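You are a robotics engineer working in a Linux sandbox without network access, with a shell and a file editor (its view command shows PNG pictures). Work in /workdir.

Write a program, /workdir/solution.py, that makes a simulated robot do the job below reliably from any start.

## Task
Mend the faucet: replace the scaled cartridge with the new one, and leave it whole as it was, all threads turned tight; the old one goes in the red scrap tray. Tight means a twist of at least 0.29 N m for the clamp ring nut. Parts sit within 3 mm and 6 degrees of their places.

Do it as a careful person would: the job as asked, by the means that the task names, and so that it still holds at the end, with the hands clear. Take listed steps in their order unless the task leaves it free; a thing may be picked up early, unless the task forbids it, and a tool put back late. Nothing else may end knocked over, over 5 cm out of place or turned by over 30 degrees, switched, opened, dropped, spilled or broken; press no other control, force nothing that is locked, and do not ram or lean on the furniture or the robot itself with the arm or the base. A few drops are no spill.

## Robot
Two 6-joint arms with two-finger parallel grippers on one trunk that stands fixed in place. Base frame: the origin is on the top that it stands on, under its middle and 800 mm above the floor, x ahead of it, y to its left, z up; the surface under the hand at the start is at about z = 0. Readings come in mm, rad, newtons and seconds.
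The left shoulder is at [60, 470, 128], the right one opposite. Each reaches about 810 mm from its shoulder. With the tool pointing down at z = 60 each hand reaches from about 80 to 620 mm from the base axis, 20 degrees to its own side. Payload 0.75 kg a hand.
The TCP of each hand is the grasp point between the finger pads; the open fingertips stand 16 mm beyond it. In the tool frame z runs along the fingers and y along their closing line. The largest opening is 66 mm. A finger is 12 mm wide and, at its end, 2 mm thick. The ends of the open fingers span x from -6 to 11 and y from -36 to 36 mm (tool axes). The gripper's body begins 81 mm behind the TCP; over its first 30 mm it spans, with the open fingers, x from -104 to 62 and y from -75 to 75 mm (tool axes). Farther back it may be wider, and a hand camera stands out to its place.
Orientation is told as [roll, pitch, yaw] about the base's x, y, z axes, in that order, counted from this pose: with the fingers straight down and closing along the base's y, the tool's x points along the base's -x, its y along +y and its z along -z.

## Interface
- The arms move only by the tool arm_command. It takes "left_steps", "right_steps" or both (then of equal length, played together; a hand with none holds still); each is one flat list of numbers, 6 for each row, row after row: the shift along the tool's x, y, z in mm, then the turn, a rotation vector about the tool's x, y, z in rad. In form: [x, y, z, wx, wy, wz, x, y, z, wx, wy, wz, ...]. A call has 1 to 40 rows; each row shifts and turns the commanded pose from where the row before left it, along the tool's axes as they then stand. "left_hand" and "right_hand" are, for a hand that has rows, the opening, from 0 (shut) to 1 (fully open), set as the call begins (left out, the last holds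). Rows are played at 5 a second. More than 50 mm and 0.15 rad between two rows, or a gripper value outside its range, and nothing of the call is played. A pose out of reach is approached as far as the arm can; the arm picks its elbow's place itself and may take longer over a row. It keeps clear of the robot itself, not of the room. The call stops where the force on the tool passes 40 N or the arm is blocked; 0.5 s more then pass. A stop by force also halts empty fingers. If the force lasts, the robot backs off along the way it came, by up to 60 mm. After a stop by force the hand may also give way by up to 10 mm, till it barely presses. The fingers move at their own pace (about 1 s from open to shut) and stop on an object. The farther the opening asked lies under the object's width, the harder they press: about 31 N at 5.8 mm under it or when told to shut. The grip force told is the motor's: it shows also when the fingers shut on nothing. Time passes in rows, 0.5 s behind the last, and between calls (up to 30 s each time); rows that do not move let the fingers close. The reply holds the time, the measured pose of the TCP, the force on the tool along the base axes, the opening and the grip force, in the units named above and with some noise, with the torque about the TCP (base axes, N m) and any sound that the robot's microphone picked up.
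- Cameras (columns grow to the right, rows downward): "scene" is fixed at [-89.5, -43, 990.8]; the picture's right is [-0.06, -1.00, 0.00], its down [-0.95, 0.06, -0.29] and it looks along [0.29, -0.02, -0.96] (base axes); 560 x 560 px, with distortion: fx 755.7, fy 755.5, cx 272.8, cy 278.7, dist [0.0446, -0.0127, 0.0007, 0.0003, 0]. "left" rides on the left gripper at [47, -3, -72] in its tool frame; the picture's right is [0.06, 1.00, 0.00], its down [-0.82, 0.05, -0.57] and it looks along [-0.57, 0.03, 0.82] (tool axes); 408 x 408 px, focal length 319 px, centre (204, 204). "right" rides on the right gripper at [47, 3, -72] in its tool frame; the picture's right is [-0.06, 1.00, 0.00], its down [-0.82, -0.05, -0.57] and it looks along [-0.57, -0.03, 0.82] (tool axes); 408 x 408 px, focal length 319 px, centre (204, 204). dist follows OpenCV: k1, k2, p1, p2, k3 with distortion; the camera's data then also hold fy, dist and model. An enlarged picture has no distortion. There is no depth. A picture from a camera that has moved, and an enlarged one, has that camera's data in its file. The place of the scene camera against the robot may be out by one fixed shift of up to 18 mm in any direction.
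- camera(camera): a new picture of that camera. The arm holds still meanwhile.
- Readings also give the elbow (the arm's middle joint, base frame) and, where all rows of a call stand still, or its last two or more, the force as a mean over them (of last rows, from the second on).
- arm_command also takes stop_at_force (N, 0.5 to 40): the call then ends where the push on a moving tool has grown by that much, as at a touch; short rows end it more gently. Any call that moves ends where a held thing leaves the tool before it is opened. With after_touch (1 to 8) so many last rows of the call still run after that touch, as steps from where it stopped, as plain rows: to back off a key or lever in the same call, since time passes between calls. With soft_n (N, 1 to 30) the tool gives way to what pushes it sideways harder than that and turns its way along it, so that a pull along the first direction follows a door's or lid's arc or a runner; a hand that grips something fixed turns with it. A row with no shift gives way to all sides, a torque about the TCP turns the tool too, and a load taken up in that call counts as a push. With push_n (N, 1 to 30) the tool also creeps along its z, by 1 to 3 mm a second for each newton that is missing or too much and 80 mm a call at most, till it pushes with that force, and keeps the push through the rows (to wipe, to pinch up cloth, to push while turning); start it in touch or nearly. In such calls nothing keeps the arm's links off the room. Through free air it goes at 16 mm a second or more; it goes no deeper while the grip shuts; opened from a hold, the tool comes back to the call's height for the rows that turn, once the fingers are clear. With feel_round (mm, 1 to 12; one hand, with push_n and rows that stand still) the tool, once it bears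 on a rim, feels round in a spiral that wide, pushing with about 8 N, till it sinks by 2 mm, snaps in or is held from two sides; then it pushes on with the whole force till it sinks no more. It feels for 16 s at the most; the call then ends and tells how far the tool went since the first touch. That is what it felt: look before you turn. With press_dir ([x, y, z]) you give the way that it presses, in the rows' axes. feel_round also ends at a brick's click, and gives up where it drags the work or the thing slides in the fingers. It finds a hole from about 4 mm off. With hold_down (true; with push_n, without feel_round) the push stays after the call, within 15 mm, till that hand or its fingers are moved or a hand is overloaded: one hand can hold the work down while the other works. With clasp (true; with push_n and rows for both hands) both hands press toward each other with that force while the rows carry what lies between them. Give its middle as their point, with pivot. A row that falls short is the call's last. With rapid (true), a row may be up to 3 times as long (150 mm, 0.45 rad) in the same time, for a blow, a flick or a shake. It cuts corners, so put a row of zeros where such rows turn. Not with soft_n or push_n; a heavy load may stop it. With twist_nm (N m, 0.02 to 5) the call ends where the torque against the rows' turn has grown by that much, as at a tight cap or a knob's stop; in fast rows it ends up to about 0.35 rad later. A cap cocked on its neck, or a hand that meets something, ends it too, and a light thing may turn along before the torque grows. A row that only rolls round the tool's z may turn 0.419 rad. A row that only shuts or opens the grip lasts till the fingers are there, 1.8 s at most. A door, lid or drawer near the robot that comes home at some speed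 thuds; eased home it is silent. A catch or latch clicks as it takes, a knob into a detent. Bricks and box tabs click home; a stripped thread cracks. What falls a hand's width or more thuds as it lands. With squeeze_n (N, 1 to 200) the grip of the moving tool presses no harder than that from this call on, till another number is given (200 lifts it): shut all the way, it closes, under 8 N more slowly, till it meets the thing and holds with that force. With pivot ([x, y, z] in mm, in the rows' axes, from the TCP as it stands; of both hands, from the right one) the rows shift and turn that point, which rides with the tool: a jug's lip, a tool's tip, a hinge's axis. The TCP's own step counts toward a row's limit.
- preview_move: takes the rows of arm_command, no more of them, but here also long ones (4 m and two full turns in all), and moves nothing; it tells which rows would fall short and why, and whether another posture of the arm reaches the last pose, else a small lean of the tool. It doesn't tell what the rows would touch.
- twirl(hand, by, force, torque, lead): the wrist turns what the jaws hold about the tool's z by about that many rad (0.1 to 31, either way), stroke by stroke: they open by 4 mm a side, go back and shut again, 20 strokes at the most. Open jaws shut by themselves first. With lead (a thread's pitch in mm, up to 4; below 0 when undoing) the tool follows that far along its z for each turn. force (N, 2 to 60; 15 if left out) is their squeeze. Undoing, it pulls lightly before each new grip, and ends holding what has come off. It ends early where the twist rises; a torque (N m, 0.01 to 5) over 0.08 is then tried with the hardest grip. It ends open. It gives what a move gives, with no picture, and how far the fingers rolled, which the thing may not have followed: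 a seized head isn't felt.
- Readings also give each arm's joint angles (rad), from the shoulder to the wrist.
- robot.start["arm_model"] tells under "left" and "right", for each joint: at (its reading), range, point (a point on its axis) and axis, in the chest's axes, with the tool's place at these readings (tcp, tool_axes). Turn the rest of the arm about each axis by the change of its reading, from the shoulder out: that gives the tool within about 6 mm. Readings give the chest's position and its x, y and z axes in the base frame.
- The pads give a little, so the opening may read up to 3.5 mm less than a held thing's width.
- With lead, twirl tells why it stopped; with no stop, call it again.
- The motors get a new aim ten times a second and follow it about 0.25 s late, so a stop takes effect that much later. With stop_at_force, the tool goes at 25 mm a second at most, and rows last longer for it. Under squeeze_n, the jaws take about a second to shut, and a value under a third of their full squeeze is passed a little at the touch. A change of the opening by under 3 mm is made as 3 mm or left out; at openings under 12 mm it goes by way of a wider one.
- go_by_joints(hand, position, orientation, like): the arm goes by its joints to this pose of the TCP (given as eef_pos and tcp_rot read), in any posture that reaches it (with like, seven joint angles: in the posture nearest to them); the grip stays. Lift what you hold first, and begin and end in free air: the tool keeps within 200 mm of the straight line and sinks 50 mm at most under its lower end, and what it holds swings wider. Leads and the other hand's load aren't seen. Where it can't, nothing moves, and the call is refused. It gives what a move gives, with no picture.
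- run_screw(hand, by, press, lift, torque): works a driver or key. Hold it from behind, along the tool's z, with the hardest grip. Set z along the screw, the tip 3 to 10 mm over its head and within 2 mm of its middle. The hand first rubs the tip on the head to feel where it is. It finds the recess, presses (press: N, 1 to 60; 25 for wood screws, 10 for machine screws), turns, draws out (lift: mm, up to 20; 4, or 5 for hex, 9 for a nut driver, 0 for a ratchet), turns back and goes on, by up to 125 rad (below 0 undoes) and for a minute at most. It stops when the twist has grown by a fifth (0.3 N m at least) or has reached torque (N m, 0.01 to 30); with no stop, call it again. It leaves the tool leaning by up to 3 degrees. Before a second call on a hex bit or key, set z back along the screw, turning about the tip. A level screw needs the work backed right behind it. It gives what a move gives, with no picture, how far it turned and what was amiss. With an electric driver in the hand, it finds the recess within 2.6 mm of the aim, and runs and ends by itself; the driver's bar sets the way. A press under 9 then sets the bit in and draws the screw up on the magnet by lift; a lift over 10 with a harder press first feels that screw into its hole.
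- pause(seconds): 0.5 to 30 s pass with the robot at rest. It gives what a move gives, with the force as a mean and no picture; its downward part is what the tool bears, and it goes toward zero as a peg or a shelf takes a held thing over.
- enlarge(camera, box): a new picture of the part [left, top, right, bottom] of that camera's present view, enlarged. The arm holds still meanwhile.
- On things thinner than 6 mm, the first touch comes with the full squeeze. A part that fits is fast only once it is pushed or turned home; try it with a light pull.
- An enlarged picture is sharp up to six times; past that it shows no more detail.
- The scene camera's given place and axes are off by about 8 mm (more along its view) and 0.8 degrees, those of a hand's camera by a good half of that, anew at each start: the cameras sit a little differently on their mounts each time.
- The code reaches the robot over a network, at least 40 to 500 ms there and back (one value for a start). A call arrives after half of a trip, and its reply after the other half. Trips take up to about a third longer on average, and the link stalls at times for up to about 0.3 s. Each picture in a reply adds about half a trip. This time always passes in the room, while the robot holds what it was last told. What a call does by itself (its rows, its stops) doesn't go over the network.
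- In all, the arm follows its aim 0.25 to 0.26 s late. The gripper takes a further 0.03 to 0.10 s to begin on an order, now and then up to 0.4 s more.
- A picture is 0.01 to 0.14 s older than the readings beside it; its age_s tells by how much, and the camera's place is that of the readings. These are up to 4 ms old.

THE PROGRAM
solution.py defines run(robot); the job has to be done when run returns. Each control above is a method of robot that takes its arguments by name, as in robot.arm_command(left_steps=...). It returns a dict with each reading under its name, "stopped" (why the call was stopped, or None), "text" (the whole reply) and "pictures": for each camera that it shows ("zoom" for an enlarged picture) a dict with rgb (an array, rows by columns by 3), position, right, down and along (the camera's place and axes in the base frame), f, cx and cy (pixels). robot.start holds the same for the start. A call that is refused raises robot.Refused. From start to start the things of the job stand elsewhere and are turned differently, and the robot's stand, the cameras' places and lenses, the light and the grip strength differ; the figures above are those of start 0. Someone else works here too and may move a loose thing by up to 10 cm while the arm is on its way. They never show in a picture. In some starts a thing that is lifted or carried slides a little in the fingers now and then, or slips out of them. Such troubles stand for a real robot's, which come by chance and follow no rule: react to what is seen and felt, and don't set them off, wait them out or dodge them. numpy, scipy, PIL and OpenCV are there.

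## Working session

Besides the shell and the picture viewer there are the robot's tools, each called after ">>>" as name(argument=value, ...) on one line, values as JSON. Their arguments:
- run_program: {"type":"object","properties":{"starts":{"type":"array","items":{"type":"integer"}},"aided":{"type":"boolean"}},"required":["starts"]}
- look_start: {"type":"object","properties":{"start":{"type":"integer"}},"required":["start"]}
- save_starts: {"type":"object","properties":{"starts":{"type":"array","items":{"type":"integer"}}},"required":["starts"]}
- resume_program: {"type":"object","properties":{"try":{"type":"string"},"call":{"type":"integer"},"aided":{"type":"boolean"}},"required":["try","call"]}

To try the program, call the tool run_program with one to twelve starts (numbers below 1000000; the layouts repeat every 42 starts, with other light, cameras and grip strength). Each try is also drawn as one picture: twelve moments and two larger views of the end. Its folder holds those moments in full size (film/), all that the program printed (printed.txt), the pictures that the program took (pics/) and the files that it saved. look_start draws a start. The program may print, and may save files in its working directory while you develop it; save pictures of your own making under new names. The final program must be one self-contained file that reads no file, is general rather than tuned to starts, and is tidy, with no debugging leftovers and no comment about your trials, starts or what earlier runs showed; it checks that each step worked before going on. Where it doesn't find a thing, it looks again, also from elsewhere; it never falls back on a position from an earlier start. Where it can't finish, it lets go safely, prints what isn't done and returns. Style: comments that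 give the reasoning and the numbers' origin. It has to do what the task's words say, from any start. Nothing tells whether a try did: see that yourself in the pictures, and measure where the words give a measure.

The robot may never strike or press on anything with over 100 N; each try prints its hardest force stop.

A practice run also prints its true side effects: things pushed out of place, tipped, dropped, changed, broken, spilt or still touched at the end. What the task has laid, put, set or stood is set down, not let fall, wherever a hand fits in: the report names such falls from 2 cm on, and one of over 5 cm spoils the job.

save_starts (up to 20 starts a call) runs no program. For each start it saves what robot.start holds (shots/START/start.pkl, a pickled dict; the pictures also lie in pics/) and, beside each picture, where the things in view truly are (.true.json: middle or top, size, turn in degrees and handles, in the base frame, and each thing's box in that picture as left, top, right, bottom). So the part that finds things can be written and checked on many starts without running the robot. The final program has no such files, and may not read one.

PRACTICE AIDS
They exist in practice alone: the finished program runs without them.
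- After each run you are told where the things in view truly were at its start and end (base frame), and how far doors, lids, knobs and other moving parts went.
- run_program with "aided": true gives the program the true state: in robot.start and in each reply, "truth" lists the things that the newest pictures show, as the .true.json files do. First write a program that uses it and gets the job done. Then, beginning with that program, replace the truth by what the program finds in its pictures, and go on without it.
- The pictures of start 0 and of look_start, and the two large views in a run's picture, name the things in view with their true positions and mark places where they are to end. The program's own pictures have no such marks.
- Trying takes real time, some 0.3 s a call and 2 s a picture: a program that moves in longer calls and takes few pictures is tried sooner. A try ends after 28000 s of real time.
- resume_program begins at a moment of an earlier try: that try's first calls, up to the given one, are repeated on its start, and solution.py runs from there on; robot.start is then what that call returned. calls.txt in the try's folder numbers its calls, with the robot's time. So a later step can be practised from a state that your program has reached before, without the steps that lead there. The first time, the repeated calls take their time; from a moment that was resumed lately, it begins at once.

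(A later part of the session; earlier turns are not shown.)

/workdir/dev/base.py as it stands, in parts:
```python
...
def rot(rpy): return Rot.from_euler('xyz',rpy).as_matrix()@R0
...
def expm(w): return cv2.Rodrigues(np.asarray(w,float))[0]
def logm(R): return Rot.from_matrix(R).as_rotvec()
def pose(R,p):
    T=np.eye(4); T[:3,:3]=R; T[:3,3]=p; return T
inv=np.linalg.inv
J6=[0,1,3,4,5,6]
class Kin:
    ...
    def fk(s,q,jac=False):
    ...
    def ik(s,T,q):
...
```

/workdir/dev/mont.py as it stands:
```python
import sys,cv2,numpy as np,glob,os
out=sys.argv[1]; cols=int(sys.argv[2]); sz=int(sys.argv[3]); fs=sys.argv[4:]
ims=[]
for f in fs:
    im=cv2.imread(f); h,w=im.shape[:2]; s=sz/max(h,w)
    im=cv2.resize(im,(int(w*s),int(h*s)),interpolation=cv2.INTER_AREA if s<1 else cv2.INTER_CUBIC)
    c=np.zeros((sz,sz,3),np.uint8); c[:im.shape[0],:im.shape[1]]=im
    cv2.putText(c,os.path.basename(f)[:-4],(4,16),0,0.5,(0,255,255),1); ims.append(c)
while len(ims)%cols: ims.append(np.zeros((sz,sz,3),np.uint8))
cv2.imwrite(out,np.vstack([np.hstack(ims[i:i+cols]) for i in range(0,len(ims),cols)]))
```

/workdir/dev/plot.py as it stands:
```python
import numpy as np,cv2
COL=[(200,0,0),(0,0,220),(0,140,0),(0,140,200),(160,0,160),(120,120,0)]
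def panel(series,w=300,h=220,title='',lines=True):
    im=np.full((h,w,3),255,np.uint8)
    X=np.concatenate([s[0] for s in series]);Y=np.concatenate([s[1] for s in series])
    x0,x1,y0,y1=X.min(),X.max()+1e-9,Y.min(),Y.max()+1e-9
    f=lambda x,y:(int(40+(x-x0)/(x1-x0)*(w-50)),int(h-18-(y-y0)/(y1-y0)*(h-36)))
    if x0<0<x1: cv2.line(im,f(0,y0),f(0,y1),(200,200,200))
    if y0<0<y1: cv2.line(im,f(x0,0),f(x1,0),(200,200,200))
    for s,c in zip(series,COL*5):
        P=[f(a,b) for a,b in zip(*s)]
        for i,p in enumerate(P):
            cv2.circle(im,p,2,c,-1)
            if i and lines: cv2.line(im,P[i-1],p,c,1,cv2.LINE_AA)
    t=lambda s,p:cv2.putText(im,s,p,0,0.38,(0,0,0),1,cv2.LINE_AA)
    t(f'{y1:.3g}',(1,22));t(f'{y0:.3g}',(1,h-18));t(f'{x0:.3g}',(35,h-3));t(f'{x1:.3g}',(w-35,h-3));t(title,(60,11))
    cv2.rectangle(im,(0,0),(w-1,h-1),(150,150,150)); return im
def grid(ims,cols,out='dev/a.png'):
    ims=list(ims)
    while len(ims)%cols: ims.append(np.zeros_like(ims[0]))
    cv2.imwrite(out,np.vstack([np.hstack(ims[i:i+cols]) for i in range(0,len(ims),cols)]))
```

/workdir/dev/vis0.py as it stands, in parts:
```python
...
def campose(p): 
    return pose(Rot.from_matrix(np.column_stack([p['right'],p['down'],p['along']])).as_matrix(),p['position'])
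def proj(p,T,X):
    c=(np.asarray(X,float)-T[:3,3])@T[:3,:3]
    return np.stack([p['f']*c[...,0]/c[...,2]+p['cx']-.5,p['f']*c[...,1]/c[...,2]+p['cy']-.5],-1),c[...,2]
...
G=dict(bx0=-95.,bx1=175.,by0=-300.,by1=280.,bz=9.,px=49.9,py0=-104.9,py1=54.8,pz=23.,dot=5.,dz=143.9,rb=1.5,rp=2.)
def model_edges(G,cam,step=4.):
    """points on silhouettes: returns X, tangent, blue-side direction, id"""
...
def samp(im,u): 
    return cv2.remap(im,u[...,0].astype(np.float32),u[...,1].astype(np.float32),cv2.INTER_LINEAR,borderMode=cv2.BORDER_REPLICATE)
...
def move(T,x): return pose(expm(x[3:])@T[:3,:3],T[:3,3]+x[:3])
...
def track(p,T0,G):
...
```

View /workdir/dev/a.png

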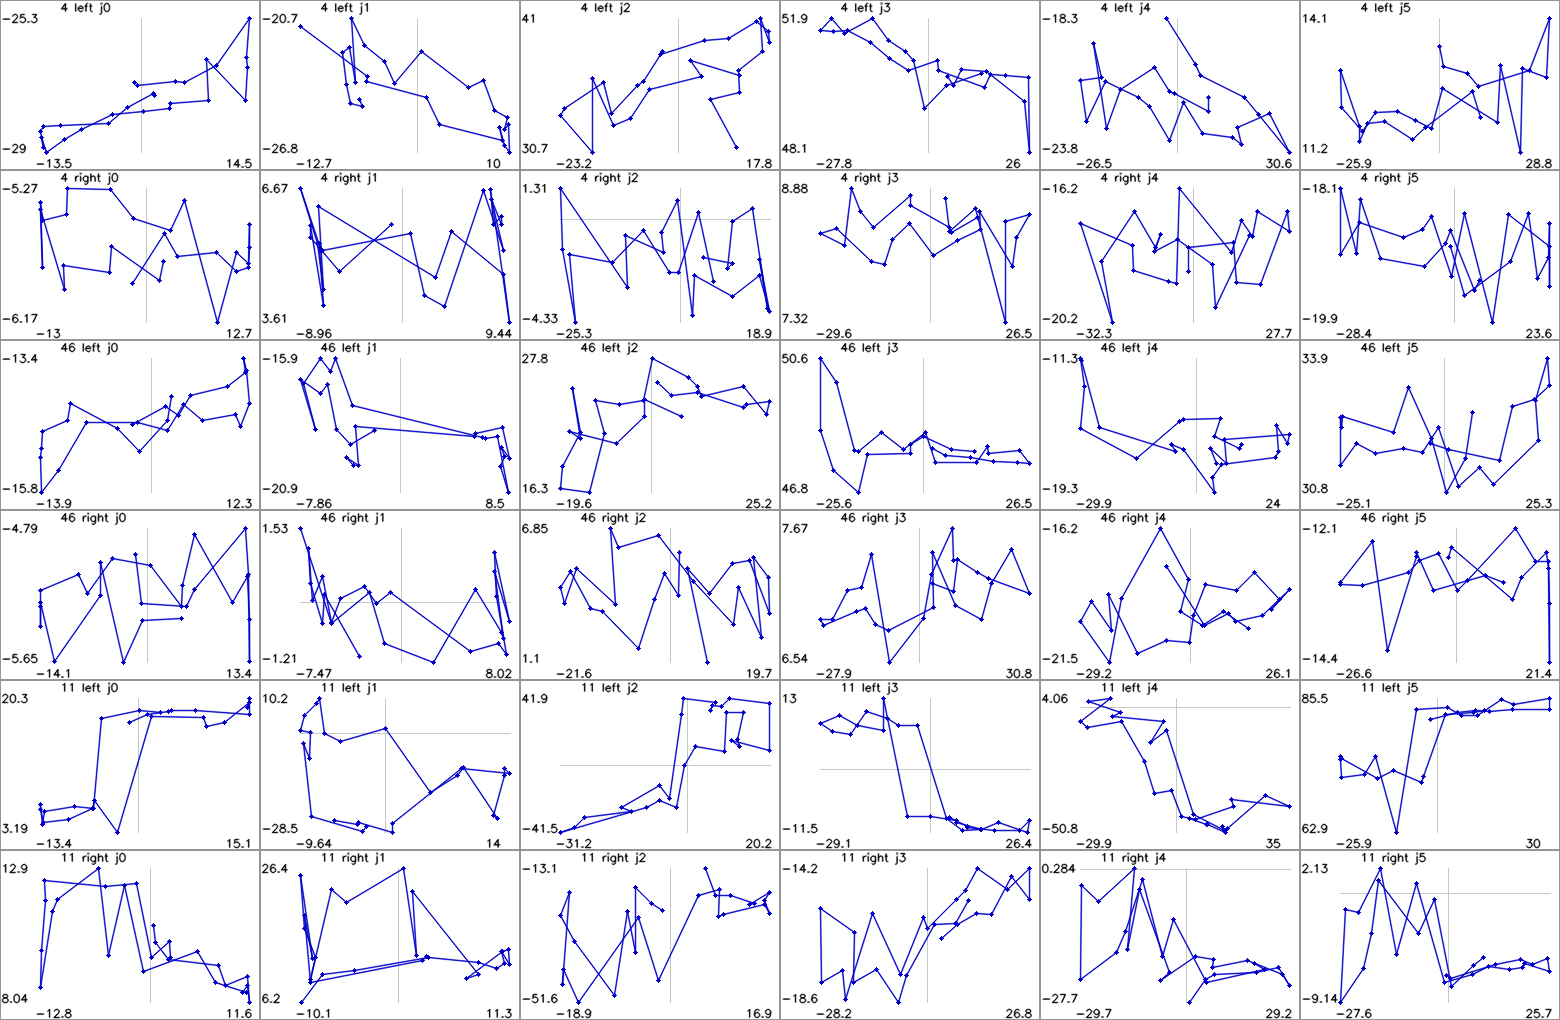

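```bash
cd /workdir
cat dev/base.py > solution.py; cat >> solution.py <<'E'
LOG=[]
class A:
    def __init__(s,robot,side):
        s.robot=robot;s.side=side;s.k=Kin(robot.start,side);s.r=robot.start
    def go(s,p,o):
        s.r=s.robot.go_by_joints(hand=s.side,position=list(map(float,p)),orientation=list(map(float,o)))
        s.T=pose(rot(o),p); s.q=s.k.ik(s.T,np.array(s.r[s.side+'_joint angles'])[J6]); s.play([s.q]*2)
    def log(s,tag,**k): LOG.append(dict(tag=tag,side=s.side,r={a:b for a,b in s.r.items() if a not in('pictures','truth')},qc=s.q.copy(),Tc=s.T.copy(),**k))
    def play(s,qs,tag='mv',**k):
        rows=[]
        for q in qs:
            T=s.k.fk(q); D=inv(s.T)@T; rows+=list(D[:3,3])+list(logm(D[:3,:3])); s.T=T; s.q=np.array(q)
        s.r=s.robot.arm_command(**{s.side+'_steps':[float(x) for x in rows]},**k); s.log(tag)
    def pic(s,tag):
        r=s.robot.camera(camera=s.side); s.log(tag,pic=r['pictures'][s.side])
    def zoom(s,tag,box):
        r=s.robot.enlarge(camera=s.side,box=box); s.log(tag,pic=r['pictures']['zoom'])
def run(robot):
    L=A(robot,'left');R=A(robot,'right')
    L.go([250,330,300],[0,0,0]); R.go([250,-330,300],[0,0,0])
    for a,sg in((L,1),(R,-1)):
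        for p,o in [([200,0,220],[0,0,0]),([200,0,180],[0,0,0]),([200,0,220],[0,0,-.8*sg]),([200,0,220],[0,0,-1.57*sg]),([200,0,220],[0,0,.8*sg]),([200,0,220],[0,0,1.57*sg]),
                    ([200,80*sg,200],[0,0,-1.57*sg]),([200,150*sg,200],[-.3*sg,0,-1.57*sg]),([220,60*sg,200],[0.3*sg,0,-1.57*sg]),([160,60*sg,200],[0,-0.2,0]),([200,60*sg,260],[0,0.2,0]),([190,-30*sg,200],[0,0,0])]:
            try: a.go(p,o)
            except robot.Refused as e: print(p,o,e); continue
            a.pic('view')
        a.go([190,150*sg,170],[0,0,0])
        q0=a.q.copy()
        for w in (1,0.6,0.3,0.0):
            a.play([q0]*4,'grip',**{a.side+'_hand':w}); a.pic('grippic')
            if w==1: a.zoom('tip',[40,110,160,230]); a.zoom('tip',[250,110,370,230])
            if w==.3: a.zoom('tip',[144,110,264,230])
        a.play([q0]*4,'grip',**{a.side+'_hand':1})
        a.go([250,330*sg,300],[0,0,0])
    pickle.dump(dict(start=robot.start,log=LOG),open('log.pkl','wb'))
E
```

```text
(no output)
```

>>> run_program(starts=[23,25,67,77])

```text
start 23: the program ran to its end; ended at 121 s after 108 calls; force stops 0; side effects: none; picture: runs/008_start23/film.png
truly, at the start (base frame, mm): new cartridge middle [273.0, 184.0, 46.0], turned 77.0 degrees; dome cover middle [200.0, 0.0, 102.0], turned -90.0 degrees; faucet handle middle [200.0, -34.0, 136.0], turned -90.0 degrees; scrap top [300.0, -230.0, 13.0], turned -90.0 degrees; faucet body middle [200.0, -28.0, 52.0], turned -90.0 degrees; blue work board middle [240.0, -10.0, 13.0], turned -90.0 degrees; faucet leaflet middle [483.0, -10.0, 133.0], turned -90.0 degrees; red scrap tray middle [300.0, -230.0, 23.0], turned -90.0 degrees; measuring jug middle [470.0, 320.0, 73.0], turned 140.0 degrees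; new toilet roll middle [510.0, -320.0, 57.0], turned 0.0 degrees; check stamp middle [400.0, -410.0, 35.0], turned -90.0 degrees
truly, at the end (base frame, mm): new cartridge middle [273.0, 184.0, 46.0], turned 77.0 degrees; dome cover middle [200.0, 0.0, 102.0], turned -90.0 degrees; faucet handle middle [200.0, -34.0, 136.0], turned -90.0 degrees; scrap top [300.0, -230.0, 13.0], turned -90.0 degrees; red scrap tray middle [300.0, -230.0, 23.0], turned -90.0 degrees; check stamp middle [400.0, -410.0, 35.0], turned -90.0 degrees; cleaning check card middle [230.0, -490.0, 0.0], turned -88.0 degrees; new toilet roll middle [510.0, -320.0, 57.0], turned 0.0 degrees; night light middle [575.0, -510.0, 163.0], turned -90.0 degrees; faucet body middle [200.0, -28.0, 52.0], turned -90.0 degrees; ink pad middle [414.0, -575.0, 7.0], turned 0.0 degrees; blue work board middle [240.0, -10.0, 13.0], turned -90.0 degrees; faucet leaflet middle [483.0, -10.0, 133.0], turned -90.0 degrees; ink pad lid middle [485.0, -575.0, 2.0], turned to 180.0 degrees (shut 0.0, open 180.0)
truly, parts that move: ink pad lid turns from 0 (shut) to 180 (open) degrees: 180 at the start, 180 to 180 on the way, 180 at the end

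start 25: the program ran to its end; ended at 112 s after 108 calls; force stops 0; side effects: none; picture: runs/008_start25/film.png
truly, at the start (base frame, mm): new cartridge middle [155.0, 200.0, 46.0], turned 125.0 degrees; dome cover middle [200.0, 0.0, 102.0], turned -90.0 degrees; faucet handle middle [200.0, -34.0, 136.0], turned -90.0 degrees; scrap top [300.0, -230.0, 13.0], turned -90.0 degrees; faucet leaflet middle [483.0, -10.0, 133.0], turned -90.0 degrees; red scrap tray middle [300.0, -230.0, 23.0], turned -90.0 degrees; measuring jug middle [470.0, 320.0, 73.0], turned 140.0 degrees; faucet body middle [200.0, -28.0, 52.0], turned -90.0 degrees; blue work board middle [240.0, -10.0, 13.0], turned -90.0 degrees; new toilet roll middle [510.0, -320.0, 57.0], turned 0.0 degrees; check stamp middle [400.0, -410.0, 35.0], turned -90.0 degrees; cleaning check card middle [230.0, -490.0, 0.0], turned -88.0 degrees
truly, at the end (base frame, mm): new cartridge middle [155.0, 200.0, 46.0], turned 125.0 degrees; dome cover middle [200.0, 0.0, 102.0], turned -90.0 degrees; faucet handle middle [200.0, -34.0, 136.0], turned -90.0 degrees; scrap top [300.0, -230.0, 13.0], turned -90.0 degrees; red scrap tray middle [300.0, -230.0, 23.0], turned -90.0 degrees; check stamp middle [400.0, -410.0, 35.0], turned -90.0 degrees; measuring jug middle [470.0, 320.0, 73.0], turned 140.0 degrees; cleaning check card middle [230.0, -490.0, 0.0], turned -88.0 degrees; new toilet roll middle [510.0, -320.0, 57.0], turned 0.0 degrees; night light middle [575.0, -510.0, 163.0], turned -90.0 degrees; faucet body middle [200.0, -28.0, 52.0], turned -90.0 degrees; ink pad middle [414.0, -575.0, 7.0], turned 0.0 degrees; blue work board middle [240.0, -10.0, 13.0], turned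 -90.0 degrees; faucet leaflet middle [483.0, -10.0, 133.0], turned -90.0 degrees; ink pad lid middle [485.0, -575.0, 2.0], turned to 180.0 degrees (shut 0.0, open 180.0)
truly, parts that move: ink pad lid turns from 0 (shut) to 180 (open) degrees: 180 at the start, 180 to 180 on the way, 180 at the end

start 67: the program ran to its end; ended at 105 s after 108 calls; force stops 0; side effects: none; picture: runs/008_start67/film.png
truly, at the start (base frame, mm): new cartridge middle [155.0, 200.0, 46.0], turned 125.0 degrees; dome cover middle [200.0, 0.0, 102.0], turned -90.0 degrees; faucet handle middle [200.0, -34.0, 136.0], turned -90.0 degrees; scrap top [300.0, -230.0, 13.0], turned -90.0 degrees; red scrap tray middle [300.0, -230.0, 23.0], turned -90.0 degrees; faucet leaflet middle [483.0, -10.0, 133.0], turned -90.0 degrees; faucet body middle [200.0, -28.0, 52.0], turned -90.0 degrees; blue work board middle [240.0, -10.0, 13.0], turned -90.0 degrees; measuring jug middle [470.0, 320.0, 73.0], turned 140.0 degrees; new toilet roll middle [510.0, -320.0, 57.0], turned 0.0 degrees; check stamp middle [400.0, -410.0, 35.0], turned -90.0 degrees; cleaning check card middle [230.0, -490.0, 0.0], turned -88.0 degrees
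truly, at the end (base frame, mm): new cartridge middle [155.0, 200.0, 46.0], turned 125.0 degrees; dome cover middle [200.0, 0.0, 102.0], turned -90.0 degrees; faucet handle middle [200.0, -34.0, 136.0], turned -90.0 degrees; scrap top [300.0, -230.0, 13.0], turned -90.0 degrees; red scrap tray middle [300.0, -230.0, 23.0], turned -90.0 degrees; check stamp middle [400.0, -410.0, 35.0], turned -90.0 degrees; measuring jug middle [470.0, 320.0, 73.0], turned 140.0 degrees; mug middle [300.0, 520.0, 48.0], turned 0.0 degrees; cleaning check card middle [230.0, -490.0, 0.0], turned -88.0 degrees; new toilet roll middle [510.0, -320.0, 57.0], turned 0.0 degrees; night light middle [575.0, -510.0, 163.0], turned -90.0 degrees; faucet body middle [200.0, -28.0, 52.0], turned -90.0 degrees; ink pad middle [414.0, -575.0, 7.0], turned 0.0 degrees; blue work board middle [240.0, -10.0, 13.0], turned -90.0 degrees; faucet leaflet middle [483.0, -10.0, 133.0], turned -90.0 degrees; ink pad lid middle [485.0, -575.0, 2.0], turned to 180.0 degrees (shut 0.0, open 180.0)
truly, parts that move: ink pad lid turns from 0 (shut) to 180 (open) degrees: 180 at the start, 180 to 180 on the way, 180 at the end

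start 77: the program ran to its end; ended at 111 s after 108 calls; force stops 0; side effects: none; picture: runs/008_start77/film.png
truly, at the start (base frame, mm): new cartridge middle [288.0, 38.0, 46.0], turned 113.0 degrees; dome cover middle [200.0, 0.0, 102.0], turned -90.0 degrees; faucet handle middle [200.0, -34.0, 136.0], turned -90.0 degrees; scrap top [300.0, -230.0, 13.0], turned -90.0 degrees; faucet leaflet middle [483.0, -10.0, 133.0], turned -90.0 degrees; red scrap tray middle [300.0, -230.0, 23.0], turned -90.0 degrees; faucet body middle [200.0, -28.0, 52.0], turned -90.0 degrees; blue work board middle [240.0, -10.0, 13.0], turned -90.0 degrees; measuring jug middle [470.0, 320.0, 73.0], turned 140.0 degrees; new toilet roll middle [510.0, -320.0, 57.0], turned 0.0 degrees; check stamp middle [400.0, -410.0, 35.0], turned -90.0 degrees; cleaning check card middle [230.0, -490.0, 0.0], turned -88.0 degrees
truly, at the end (base frame, mm): new cartridge middle [288.0, 38.0, 46.0], turned 113.0 degrees; dome cover middle [200.0, 0.0, 102.0], turned -90.0 degrees; faucet handle middle [200.0, -34.0, 136.0], turned -90.0 degrees; scrap top [300.0, -230.0, 13.0], turned -90.0 degrees; red scrap tray middle [300.0, -230.0, 23.0], turned -90.0 degrees; check stamp middle [400.0, -410.0, 35.0], turned -90.0 degrees; cleaning check card middle [230.0, -490.0, 0.0], turned -88.0 degrees; new toilet roll middle [510.0, -320.0, 57.0], turned 0.0 degrees; night light middle [575.0, -510.0, 163.0], turned -90.0 degrees; faucet body middle [200.0, -28.0, 52.0], turned -90.0 degrees; ink pad middle [414.0, -575.0, 7.0], turned 0.0 degrees; blue work board middle [240.0, -10.0, 13.0], turned -90.0 degrees; faucet leaflet middle [483.0, -10.0, 133.0], turned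 -90.0 degrees; ink pad lid middle [485.0, -575.0, 2.0], turned to 180.0 degrees (shut 0.0, open 180.0)
truly, parts that move: ink pad lid turns from 0 (shut) to 180 (open) degrees: 180 at the start, 180 to 180 on the way, 180 at the end
```

```bash
cd /workdir; python3 - <<'E'
import sys; sys.path.insert(0,'dev')
from vis0 import *
from plot import *
import glob
ims=[]
for s in (23,25):
  D=pickle.load(open(glob.glob(f'runs/*_start{s}/log.pkl')[-1],'rb'))
  for i,l in enumerate(D['log']):
    if l['tag'] in('tip',) and (s==23 or l['side']=='left'):
        im=(255*(l['pic']['rgb'][:,:,::-1]/255.)**.6).astype(np.uint8); cv2.putText(im,f"{s} {l['side']} {l['r'][l['side']+'_width']}",(4,16),0,.5,(0,255,255)); ims.append(im)
grid(ims,3)
E
```

```text
(no output)
```

View /workdir/dev/a.png

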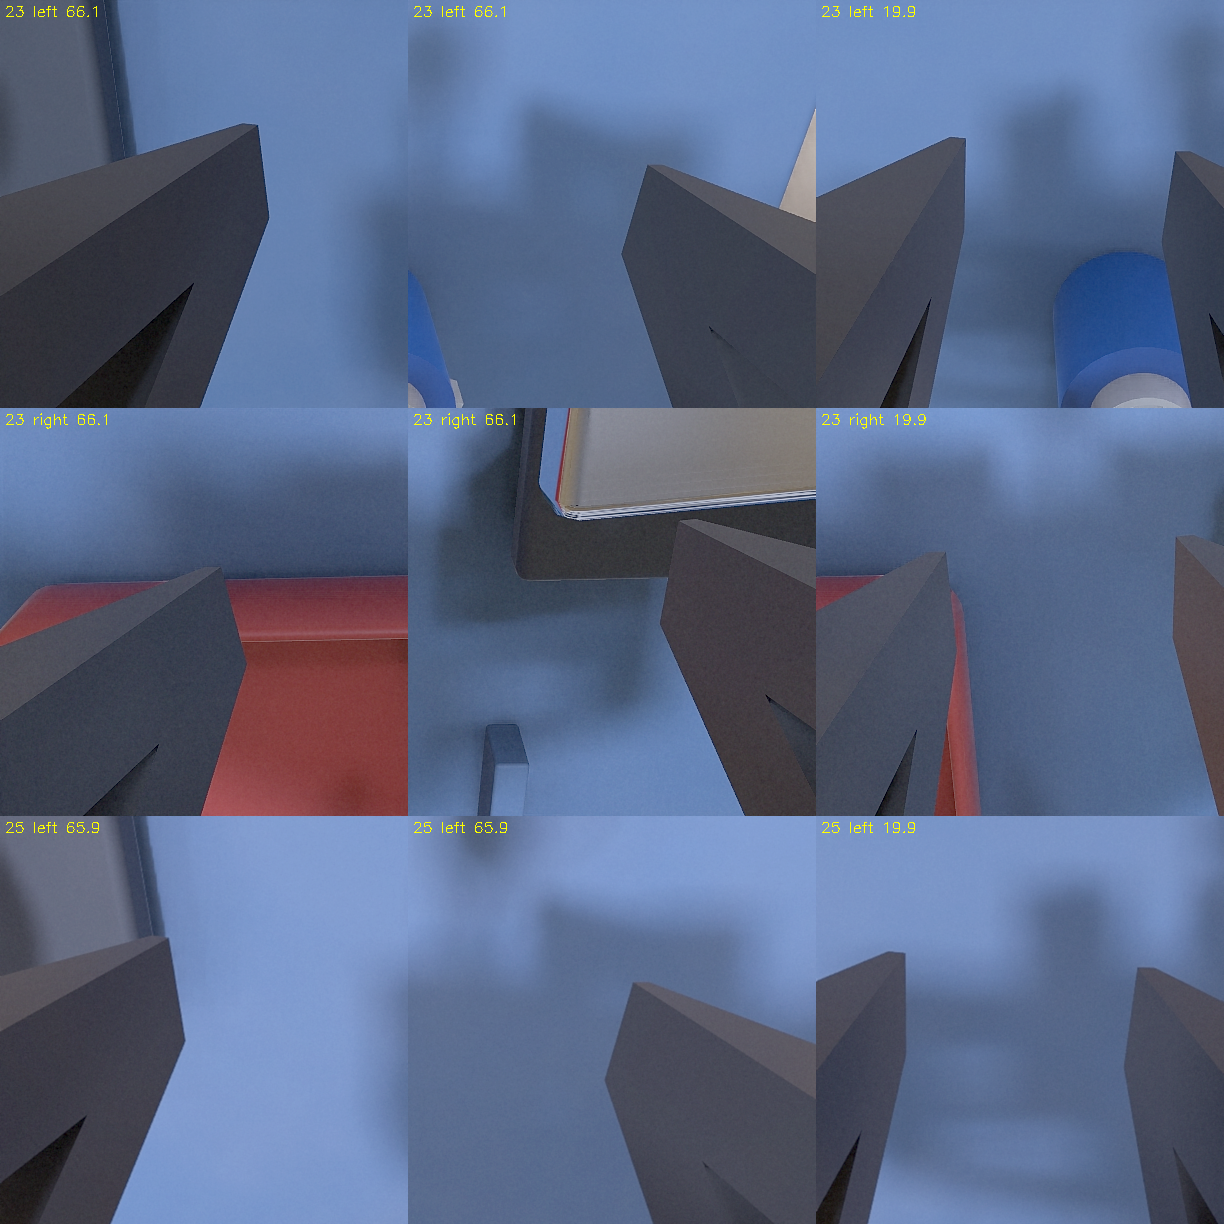

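```bash
cd /workdir; cat > dev/an5.py <<'E'
import sys,glob; sys.path.insert(0,'dev')
from vis0 import *
from plot import *
np.set_printoptions(precision=2,suppress=True,linewidth=170)
MOUNT={}
for side,sg in(('left',1),('right',-1)):
    MOUNT[side]=pose(Rot.from_matrix(np.array([[.06*sg,1,0],[-.82,.05*sg,-.57],[-.57,.03*sg,.82]]).T).as_matrix(),[47,-3*sg,-72])
F=dict(xa=6.,xb=-6.,yi=33.,t=1.5,cx=-13.,cy=0.,ox=14.,oy=14.)
def fingers(F,w=66.):
    X=[];Tn=[]
    for sg in(-1,1):
        y=F['yi']+(w-66)/2
        A=np.array([F['xa'],y,16]);B=np.array([F['xb'],y,16]);C=np.array([F['cx'],y+F['cy'],-14]);O=np.array([F['xa'],y+F['t'],16]);P=np.array([F['ox'],y+F['t']+F['oy'],-6])
        for a,b,n in((P,O,14),(A,B,8),(B,C,18)):
            s=np.linspace(.15,.85,n)[:,None] if n==8 else np.linspace(.06,.94,n)[:,None]
            X.append((a+(b-a)*s)*[1,sg,1]); Tn.append(np.tile((b-a)*[1,sg,1]*sg,(n,1)))
    return np.concatenate(X),np.concatenate(Tn)
def fmeasure(p,img,M,F,rng,w=66):
    X,t=fingers(F,w); u=proj(p,M,X)[0]; d=proj(p,M,X+t*.01)[0]-u; n=np.c_[-d[:,1],d[:,0]]; n/=np.linalg.norm(n,axis=1)[:,None]
    s=np.arange(-rng-3,rng+3.01,.25); V=samp(img,u[:,None]+s[None,:,None]*n[:,None]); g=gaussian_filter(V,(0,2.5),order=(0,1))[:,12:-12]
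    k=g.argmax(1).clip(1,g.shape[1]-2); i=np.arange(len(k)); a,b,c=g[i,k-1],g[i,k],g[i,k+1]
    off=s[12:-12][k]+.25*(.5*(a-c)/(a-2*b+c-1e-9)).clip(-1,1)
    return u+off[:,None]*n,n
def fcoarse(p,img,M,F):
    X,t=fingers(F); L=np.log(img+5); u=proj(p,M,X)[0]; d=proj(p,M,X+t*.01)[0]-u; n=np.c_[-d[:,1],d[:,0]]; n/=np.linalg.norm(n,axis=1)[:,None]
    g=np.arange(-22,22.1,1.5); S=np.stack(np.meshgrid(g[4:-4],g[4:-4],g),-1).reshape(-1,3)@M[:3,:3].T
    U=proj(p,M,X[None]-S[:,None])[0]; L=cv2.GaussianBlur(L,(0,0),2)
    sc=(samp(L,U+4*n)-samp(L,U-4*n)).mean(1); M=M.copy(); M[:3,3]+=S[sc.argmax()]; return M
if __name__=='__main__':
  C=[];ims=[]
  for f in sorted(glob.glob('runs/008_*/log.pkl'))+['runs/007_start4/log.pkl','runs/007_start46/log.pkl']:
    D=pickle.load(open(f,'rb'))
    for side in('left','right'):
        k=Kin(D['start'],side); V=[]; Ls=[l for l in D['log'] if l['side']==side and l['tag']=='view']
        Ms=[inv(pose(rot(l['r'][side+'_tcp_rot']),l['r'][side+'_eef_pos']))@campose(l['pic']) for l in Ls]
        M=np.median(Ms,0); M[:3,:3]=Rot.from_matrix(M[:3,:3]).as_matrix()
        p0=D['start']['pictures'][side];M0=inv(pose(rot(D['start'][side+'_tcp_rot']),D['start'][side+'_eef_pos']))@campose(p0)
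        for l in Ls:
            p=l['pic']; T0=campose(p); T0[:3,3]-=[200,0,0]; T,I,u,n,r,Dt=track(p,T0,G)
            if Dt is not None and np.abs(proj(p,T,[[-5,0,G['dz']],[5,0,G['dz']]])[0]-Dt).max()>4: Dt=None
            if np.linalg.norm(T[:3,3]-T0[:3,3])>35: print('lost'); continue
            V.append(dict(p={a:b for a,b in p.items() if a!='rgb'},T=T,X=model_edges(G,T[:3,3])[0][I],u=u,n=n,D=Dt,q=k.ik(campose(p)@inv(M0),np.array(l['r'][side+'_joint angles'])[J6])))
        img=np.mean([l['pic']['rgb'][...,2] for l in Ls],0).astype(np.float32)
        Mf=fcoarse(p,img,M0,F); u,n=fmeasure(p,img,Mf,F,15)
        print(f,side,M0[:3,3],M[:3,3],np.degrees(logm(inv(MOUNT[side])[:3,:3]@M0[:3,:3])),Mf[:3,3]-M0[:3,3])
        im=cv2.cvtColor((img*1.8).clip(0,255).astype(np.uint8),cv2.COLOR_GRAY2BGR)
        for q in proj(p,Mf,fingers(F)[0])[0]: cv2.circle(im,tuple(q.astype(int)),1,(0,0,255),-1)
        for q in u: cv2.circle(im,tuple(q.astype(int)),1,(0,255,0),-1)
        ims.append(im[90:330]); C.append(dict(name=f[5:-8]+side,k=k,V=V,M0=M0,Mf=Mf,img=img,p=V[0]['p'],fu=u,fn=n))
  grid(ims[:6],3); pickle.dump(C,open('dev/cal.pkl','wb'))
E
python3 dev/an5.py
```

```text
runs/008_start23/log.pkl left [ 47.15  -1.08 -71.37] [ 47.33  -1.65 -71.3 ] [-0.35 -0.01  0.02] [ 2.15 -5.65  6.02]
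runs/008_start23/log.pkl right [ 48.67   2.46 -71.02] [ 48.18   2.57 -71.06] [-0.38 -0.14 -0.08] [-2.83 -4.19 11.29]
runs/008_start25/log.pkl left [ 47.38  -4.34 -71.62] [ 47.22  -3.89 -71.46] [-0.29  0.17 -0.02] [-2.19  2.14 15.48]
runs/008_start25/log.pkl right [ 46.48   3.19 -71.02] [ 46.85   3.32 -71.21] [-0.3  -0.07 -0.05] [ 0.05 -2.5   9.71]
runs/008_start67/log.pkl left [ 48.85  -2.48 -71.47] [ 48.18  -2.6  -71.51] [-0.29  0.16 -0.02] [-3.01  0.69 11.3 ]
runs/008_start67/log.pkl right [ 47.34   2.07 -71.07] [ 47.34   2.43 -71.21] [-0.24 -0.13 -0.04] [-6.87  0.09 14.13]
runs/008_start77/log.pkl left [ 47.83  -4.32 -71.31] [ 47.77  -3.87 -71.5 ] [-0.31  0.15  0.01] [-7.69  0.97 15.35]
runs/008_start77/log.pkl right [ 46.35   3.14 -71.09] [ 46.89   2.94 -71.25] [-0.34 -0.15 -0.1 ] [-4.13 -2.76 10.43]
runs/007_start4/log.pkl left [ 48.58  -4.18 -71.31] [ 47.92  -3.92 -71.18] [-0.27  0.05 -0.08] [6.28 1.6  8.61]
runs/007_start4/log.pkl right [ 47.76   2.64 -69.99] [ 47.67   2.43 -70.19] [-0.32 -0.15 -0.06] [-9.61 -1.59 10.3 ]
runs/007_start46/log.pkl left [ 48.53  -3.47 -71.6 ] [ 47.6   -3.83 -71.49] [-0.24  0.06 -0.03] [-7.54 -5.07 12.03]
lost
runs/007_start46/log.pkl right [ 46.67   2.58 -71.  ] [ 46.85   2.14 -71.  ] [-0.26 -0.16 -0.09] [-5.33  3.17 11.67]
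```

View /workdir/dev/a.png

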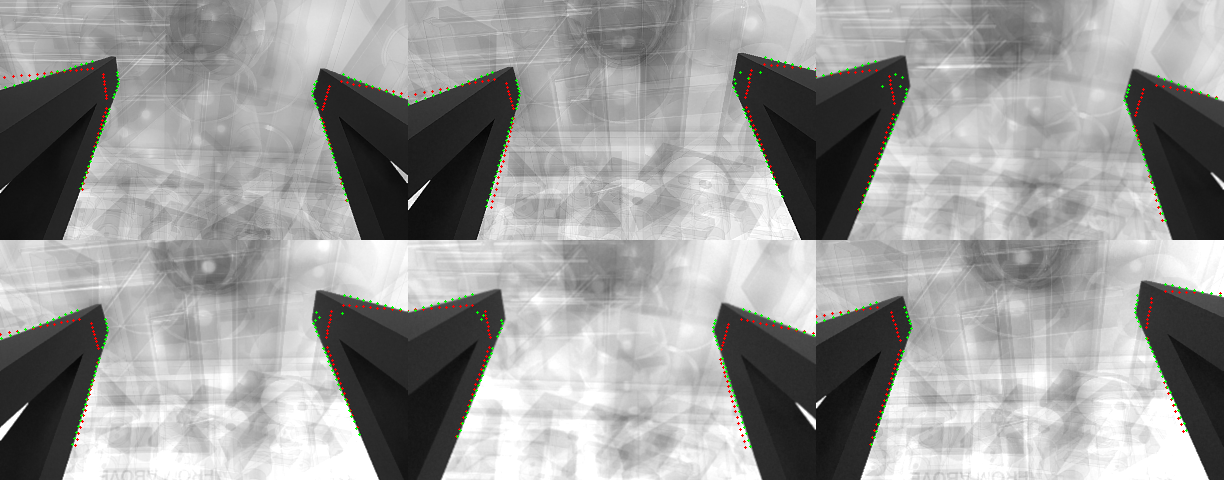

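```bash
cd /workdir; cat > dev/an6.py <<'E'
import sys,glob; sys.path.insert(0,'dev')
from an5 import *
from scipy.optimize._numdiff import approx_derivative, group_columns
from scipy.sparse import lil_matrix
C=pickle.load(open('dev/cal.pkl','rb')); DX=[[-5,0,G['dz']],[5,0,G['dz']]]
def rv(v,T):
    r=((proj(v['p'],T,v['X'])[0]-v['u'])*v['n']).sum(1)
    return r if v['D'] is None else np.r_[r,2*(proj(v['p'],T,DX)[0]-v['D']).ravel()]
for c in C:
    for v in c['V']:
        o=least_squares(lambda x:np.r_[rv(v,move(v['T'],x)),x*1e-3],np.zeros(6),loss='cauchy',f_scale=.3,x_scale=np.r_[1,1,1,.005,.005,.005]); v['T']=move(v['T'],o.x); H=o.jac.T@o.jac
        v['L']=np.linalg.cholesky(inv(inv(H+np.eye(6)*1e-6)*.09+np.diag([.3,.3,.3,.001,.001,.001])**2)).T
    c['side']='left' if c['name'].endswith('left') else 'right'; c['M0']=MOUNT[c['side']]
keys=list(F); F.update(xa=7.5,xb=-3.5,cx=-12,ox=10,oy=12)
NP=15; nf=len(keys)
def mount(c,x): return c['M0']@pose(expm(x[9:12]/1000),x[6:9])
def err(c,x,v):
    T=c['k'].fk(v['q']+x[:6]/1000)@mount(c,x); T[:3,3]-=[200,0,0]-x[12:15]
    return np.r_[T[:3,3]-v['T'][:3,3],logm(T[:3,:3]@v['T'][:3,:3].T)]
def res(x,wf):
    f=dict(zip(keys,x)); X=fingers(f)[0]; out=[]
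    for i,c in enumerate(C):
        y=x[nf+NP*i:nf+NP*i+NP]
        out.append(np.r_[np.concatenate([v['L']@err(c,y,v) for v in c['V']]),wf*((proj(c['p'],mount(c,y),X)[0]-c['fu'])*c['fn']).sum(1),y/np.r_[[40]*6,[5]*3,[8]*3,[4]*3]])
    return out
x=np.r_[[F[k] for k in keys],np.zeros(NP*len(C))]; L=[len(r) for r in res(x,1)]
S=lil_matrix((sum(L),len(x)),dtype=int); a=0
for k,n in enumerate(L): S[a:a+n,:nf]=1; S[a:a+n,nf+NP*k:nf+NP*k+NP]=1; a+=n
grp=group_columns(S)
for it,(wf,rng) in enumerate(((.2,0),(.4,8),(1,3),(2,2))):
    if rng:
        for i,c in enumerate(C): c['fu'],c['fn']=fmeasure(c['p'],c['img'],mount(c,x[nf+NP*i:]),dict(zip(keys,x)),rng)
    Fn=lambda x:np.concatenate(res(x,wf))
    for j in range(5):
        r=Fn(x); J=approx_derivative(Fn,x,method='2-point',abs_step=1e-4,sparsity=(S,grp)).toarray(); w=1/(1+(r/(1.5 if it+j>1 else 30))**2)
        P=np.zeros(len(x)); P[keys.index('cy')]=100; P[keys.index('ox')]=.01
        x-=np.linalg.solve((J.T*w)@J+1e-4*np.eye(len(x))+np.diag(P),(J.T*w)@r+P*(x-np.r_[[F[k] for k in keys],np.zeros(NP*len(C))]))
    print({k:float(round(v,2)) for k,v in zip(keys,x)})
for i,(c,r) in enumerate(zip(C,res(x,1))):
    y=x[nf+NP*i:nf+NP*i+NP]; E=np.array([err(c,y,v)*[1,1,1,57,57,57] for v in c['V']])
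    print(c['name'],'dq',y[:6].round(),'m',y[6:9],y[9:12].round(),'b',y[12:],'| med err',np.median(np.abs(E),0),'fing',np.sqrt(np.mean(r[-15-80:-15]**2)).round(2))
    if i<2: print(E)
E
time python3 dev/an6.py
```

```text
{'xa': 5.39, 'xb': -4.46, 'yi': 35.04, 't': 10.35, 'cx': -9.31, 'cy': 0.04, 'ox': 12.03, 'oy': -3.22}
{'xa': 6.36, 'xb': -2.35, 'yi': 33.8, 't': 9.02, 'cx': -7.64, 'cy': 0.08, 'ox': 12.24, 'oy': 1.71}
{'xa': 8.16, 'xb': -2.15, 'yi': 33.67, 't': 2.56, 'cx': -7.61, 'cy': 0.19, 'ox': 13.22, 'oy': 6.43}
{'xa': 8.73, 'xb': -2.19, 'yi': 33.67, 't': -0.69, 'cx': -8.12, 'cy': 0.44, 'ox': 13.45, 'oy': 8.47}
008_start23left dq [-19.  11. -11.  53.  16.  -9.] m [ -2.87  -1.4  -10.07] [ -3. -10.  -6.] b [-0.73  2.42 -0.62] | med err [0.73 0.42 0.17 0.04 0.04 0.02] fing 0.23
[[ 0.18 -0.32  0.   -0.04  0.01 -0.02]
 [ 0.04 -0.89  0.38  0.02  0.04  0.01]
 [-0.71  0.18  0.02  0.03  0.04  0.02]
 [-0.74  1.53 -0.12 -0.03  0.01  0.02]
 [ 1.51 -0.17 -0.26  0.02 -0.03  0.01]
 [ 2.09  0.52 -0.09  0.02 -0.09  0.01]
 [-0.78  0.33  0.23  0.04 -0.   -0.09]
 [-0.35 -8.3   5.06  0.89 -0.43 -0.5 ]
 [-1.52  0.17  0.04 -0.04 -0.01 -0.02]
 [ 0.61 -1.72  8.98  0.05  1.06  0.1 ]
 [ 0.98 -0.73 -0.61  0.09 -0.01 -0.04]
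 [ 0.19  0.14  0.09 -0.08  0.04 -0.07]]
008_start23right dq [  3.  11.  -2. -23.  -1. -15.] m [-3.79 -2.06 -1.09] [-2. -6.  3.] b [-2.52  0.58 -0.2 ] | med err [0.66 0.86 0.32 0.06 0.03 0.06] fing 0.2
[[ 0.66  0.16  0.11 -0.06  0.02 -0.05]
 [-2.76 -0.68  0.37  0.07 -0.35  0.12]
 [-0.05  0.18 -0.26  0.06 -0.05  0.  ]
 [-0.79  0.32 -0.23  0.11 -0.03 -0.06]
 [ 0.63 -1.03  0.33 -0.    0.03  0.01]
 [ 0.04 -1.54 -0.25 -0.14 -0.02 -0.05]
 [-0.65  1.22 -0.04  0.01  0.    0.09]
 [-0.08  2.79  0.39 -0.26 -0.06  0.19]
 [-1.57  2.07  0.31  0.    0.04  0.11]
 [-7.23  2.27  1.38 -0.33 -0.72 -0.4 ]
 [ 1.24 -0.08 -0.72 -0.12 -0.02 -0.06]
 [ 0.19 -0.41  0.95  0.06  0.03  0.04]]
008_start25left dq [-14. -19.  25.  44. -48. -45.] m [-0.22 -2.62  0.16] [ 2.  9. -2.] b [-6.11  0.45  1.22] | med err [0.82 0.65 0.29 0.03 0.02 0.05] fing 0.13
008_start25right dq [  9.  -0.  -2. -41.  -4.   5.] m [-1.58 -0.42 -5.05] [-1. -4.  6.] b [-2.13  2.22 -0.65] | med err [0.33 0.72 0.3  0.05 0.04 0.04] fing 0.13
008_start67left dq [ -3. -12.  11.  44. -42. -33.] m [-0.22 -1.86 -2.67] [-15.   9.  -5.] b [-1.01  3.24  0.31] | med err [0.51 1.32 0.34 0.07 0.04 0.05] fing 0.14
008_start67right dq [ 13.  -3.   1. -41.  -3.   8.] m [-1.08 -0.18  4.25] [-6. -1.  7.] b [ 0.14  3.07 -0.95] | med err [0.55 0.67 0.19 0.04 0.02 0.03] fing 0.16
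008_start77left dq [-15. -15.  13.  33.  11. -16.] m [ 0.1  -0.33  4.8 ] [-9. -0. -3.] b [ 2.79 -0.12 -0.39] | med err [0.78 1.62 0.22 0.04 0.02 0.05] fing 0.13
008_start77right dq [  2.  -3.   2.  -1. -31. -12.] m [-1.48  2.39 -1.16] [-2. -7. -5.] b [-4.37 -0.25  0.02] | med err [0.83 0.74 0.31 0.05 0.03 0.05] fing 0.12
007_start4left dq [-25.  -2.   2.  51. -11.  18.] m [  0.4   -5.63 -12.61] [-3.  4.  3.] b [-5.26  1.66  1.39] | med err [0.59 0.81 0.17 0.05 0.04 0.04] fing 0.24
007_start4right dq [-12.   1.   2.   8. -17. -24.] m [-0.96  5.54  1.49] [-1. -5. -4.] b [-8.14  1.71 -0.82] | med err [0.49 0.87 0.34 0.03 0.01 0.05] fing 0.18
007_start46left dq [-17.  -8.   7.  48. -10.  22.] m [-6.1  -0.92  2.61] [-11.   4.  -8.] b [-0.91  1.8   0.37] | med err [0.66 0.53 0.15 0.04 0.08 0.05] fing 0.44
007_start46right dq [-13.   2.   1.   7. -16. -26.] m [2.35 1.03 1.26] [-5.  9.  9.] b [-8.91  1.95 -0.81] | med err [0.38 0.52 0.26 0.03 0.05 0.03] fing 0.22
real	0m14.622s
user	0m16.676s
sys	0m0.096s
```

```bash
cd /workdir; sed -i "s/D=Dt,q=k.ik/D=Dt,qj=np.array(l['r'][side+'_joint angles'])[J6],qt=k.ik(pose(rot(l['r'][side+'_tcp_rot']),l['r'][side+'_eef_pos']),np.array(l['r'][side+'_joint angles'])[J6]),q=k.ik/" dev/an5.py; python3 dev/an5.py >/dev/null; sed -n '1,/^keys=/p' dev/an6.py > dev/an7.py; cat >> dev/an7.py <<'E'
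def mount(c,x): return c['M0']@pose(expm(x[9:12]/1000),x[6:9])
def err(c,x,v,key):
    T=c['k'].fk(v[key]+x[:6]/1000)@mount(c,x); T[:3,3]-=[200,0,0]-x[12:15]
    return np.r_[T[:3,3]-v['T'][:3,3],logm(T[:3,:3]@v['T'][:3,:3].T)]
for c in C:
  for key in('q','qt'):
    o=least_squares(lambda y:np.r_[np.concatenate([v['L']@err(c,y,v,key) for v in c['V']]),y/np.r_[[40]*6,[15]*3,[8]*3,[4]*3]],np.zeros(15),loss='soft_l1',max_nfev=30)
    y=o.x;E=np.array([err(c,y,v,key)*[1,1,1,57,57,57] for v in c['V']])
    print(c['name'],key,'dq',y[:6].round(),'m',y[6:9],y[9:12].round(),'b',y[12:],'| med err',np.median(np.abs(E),0))
E
python3 dev/an7.py
```

```text
008_start23left q dq [-22.   5.   1.  53.  10. -10.] m [-1.22 -1.77 -9.22] [ -4. -11.  -4.] b [-1.98 -0.03  1.01] | med err [0.14 0.23 0.28 0.04 0.02 0.04]
008_start23left qt dq [-23.   3.   4.  53.   6. -11.] m [-2.83 -2.14 -9.4 ] [-2. -9. -4.] b [-2.11  1.53  1.22] | med err [0.19 0.27 0.24 0.04 0.04 0.03]
008_start23right q dq [  1.   9.   2. -23.  -3. -11.] m [-4.48 -4.42  0.22] [-2. -2. -2.] b [-3.13  1.73  2.55] | med err [0.21 0.38 0.3  0.07 0.03 0.07]
008_start23right qt dq [  1.   9.   3. -24.  -3. -10.] m [-4.07 -2.94  0.24] [-1. -2. -2.] b [-4.29  1.44  1.9 ] | med err [0.11 0.34 0.31 0.07 0.02 0.1 ]
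008_start25left q dq [-11. -11.  15.  44. -47. -34.] m [-1.25 -2.57 -0.09] [2. 4. 5.] b [-4.82  3.65  1.94] | med err [0.09 0.15 0.28 0.03 0.02 0.04]
008_start25left qt dq [-10. -11.  14.  45. -47. -33.] m [ 0.16 -3.05  0.39] [2. 4. 4.] b [-4.18  2.59  2.42] | med err [0.11 0.16 0.22 0.03 0.03 0.04]
008_start25right q dq [ 13.  -3.   2. -41.  -5.  16.] m [-1.29 -1.04 -2.75] [-1.  0.  1.] b [-0.67  1.75  1.58] | med err [0.12 0.43 0.32 0.04 0.03 0.04]
008_start25right qt dq [ 13.  -4.   4. -41.  -5.  15.] m [-1.77 -1.31 -3.95] [-1. -0.  1.] b [0.19 2.71 0.72] | med err [0.11 0.25 0.27 0.04 0.04 0.05]
008_start67left q dq [-10. -15.  18.  45. -46. -30.] m [ 0.87 -3.62 -3.24] [-15.   4.   4.] b [-2.81  0.83  1.54] | med err [0.27 0.51 0.19 0.05 0.03 0.05]
008_start67left qt dq [-11. -14.  16.  45. -45. -32.] m [ 0.33 -2.24 -2.98] [-16.   3.   4.] b [-4.3   1.4   1.05] | med err [0.36 0.57 0.2  0.07 0.06 0.07]
008_start67right q dq [ 13.  -4.   4. -41.  -5.  14.] m [-2.04 -1.1   5.87] [-5.  2.  2.] b [-0.07  3.65  1.52] | med err [0.18 0.36 0.2  0.05 0.03 0.04]
008_start67right qt dq [ 14.  -4.   5. -41.  -6.  15.] m [-1.17 -0.85  5.28] [-7.  3.  3.] b [0.51 2.58 1.21] | med err [0.12 0.32 0.19 0.09 0.04 0.04]
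008_start77left q dq [-12. -16.  13.  33.  12. -10.] m [-1.12 -0.48  3.82] [-9. -2. -1.] b [ 4.84  0.92 -1.76] | med err [0.39 0.26 0.32 0.04 0.02 0.05]
008_start77left qt dq [-12. -17.  14.  33.  11. -10.] m [ 0.37 -0.27  4.06] [-9. -2. -1.] b [ 4.41 -0.69 -1.53] | med err [0.41 0.51 0.31 0.07 0.04 0.06]
008_start77right q dq [  1.  -5.   5.  -1. -32. -12.] m [-1.18  2.63  0.82] [-2. -6. -5.] b [-5.52 -0.14  1.46] | med err [0.23 0.49 0.28 0.05 0.04 0.04]
008_start77right qt dq [  3.  -7.   5.  -2. -30. -11.] m [-1.5   2.   -0.24] [-1. -5. -4.] b [-3.79  0.47  0.22] | med err [0.09 0.38 0.31 0.06 0.04 0.05]
007_start4left q dq [-30. -18.  22.  50. -14.  11.] m [ -1.3   -3.68 -18.9 ] [-3.  4.  2.] b [-5.27 -0.96 -6.69] | med err [0.14 0.46 0.31 0.05 0.03 0.05]
007_start4left qt dq [-29. -17.  23.  50. -17.  10.] m [ -0.03  -3.38 -16.96] [-4.  6.  3.] b [-5.77 -1.7  -4.67] | med err [0.32 0.57 0.22 0.04 0.04 0.05]
007_start4right q dq [ -6.   5.  -1.   9. -19. -18.] m [-1.22  4.94  4.4 ] [-1. -6. -5.] b [-6.45  0.18  2.95] | med err [0.17 0.26 0.29 0.05 0.01 0.04]
007_start4right qt dq [ -4.   1.   5.   8. -20. -17.] m [-0.89  4.01  3.85] [-1. -5. -4.] b [-3.94  0.53  2.71] | med err [0.24 0.32 0.42 0.04 0.05 0.04]
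007_start46left q dq [-18. -16.  18.  48. -13.  30.] m [-6.74 -0.61  0.01] [-10.  -0.  -1.] b [ 0.33  1.08 -2.75] | med err [0.26 0.25 0.4  0.03 0.08 0.06]
007_start46left qt dq [-18. -18.  24.  50. -18.  30.] m [-6.1  -0.06  1.15] [-12.   1.  -0.] b [-0.42 -0.38 -1.55] | med err [0.24 0.24 0.5  0.05 0.06 0.05]
007_start46right q dq [ -7.   2.   3.   7. -20. -15.] m [1.87 0.14 3.82] [-6. 12.  4.] b [-6.53  1.05  2.68] | med err [0.11 0.25 0.28 0.05 0.02 0.04]
007_start46right qt dq [ -4.  -1.  10.   7. -23. -13.] m [ 2.09 -0.85  3.6 ] [-8. 13.  5.] b [-4.02  0.92  3.55] | med err [0.27 0.28 0.4  0.08 0.1  0.02]
```

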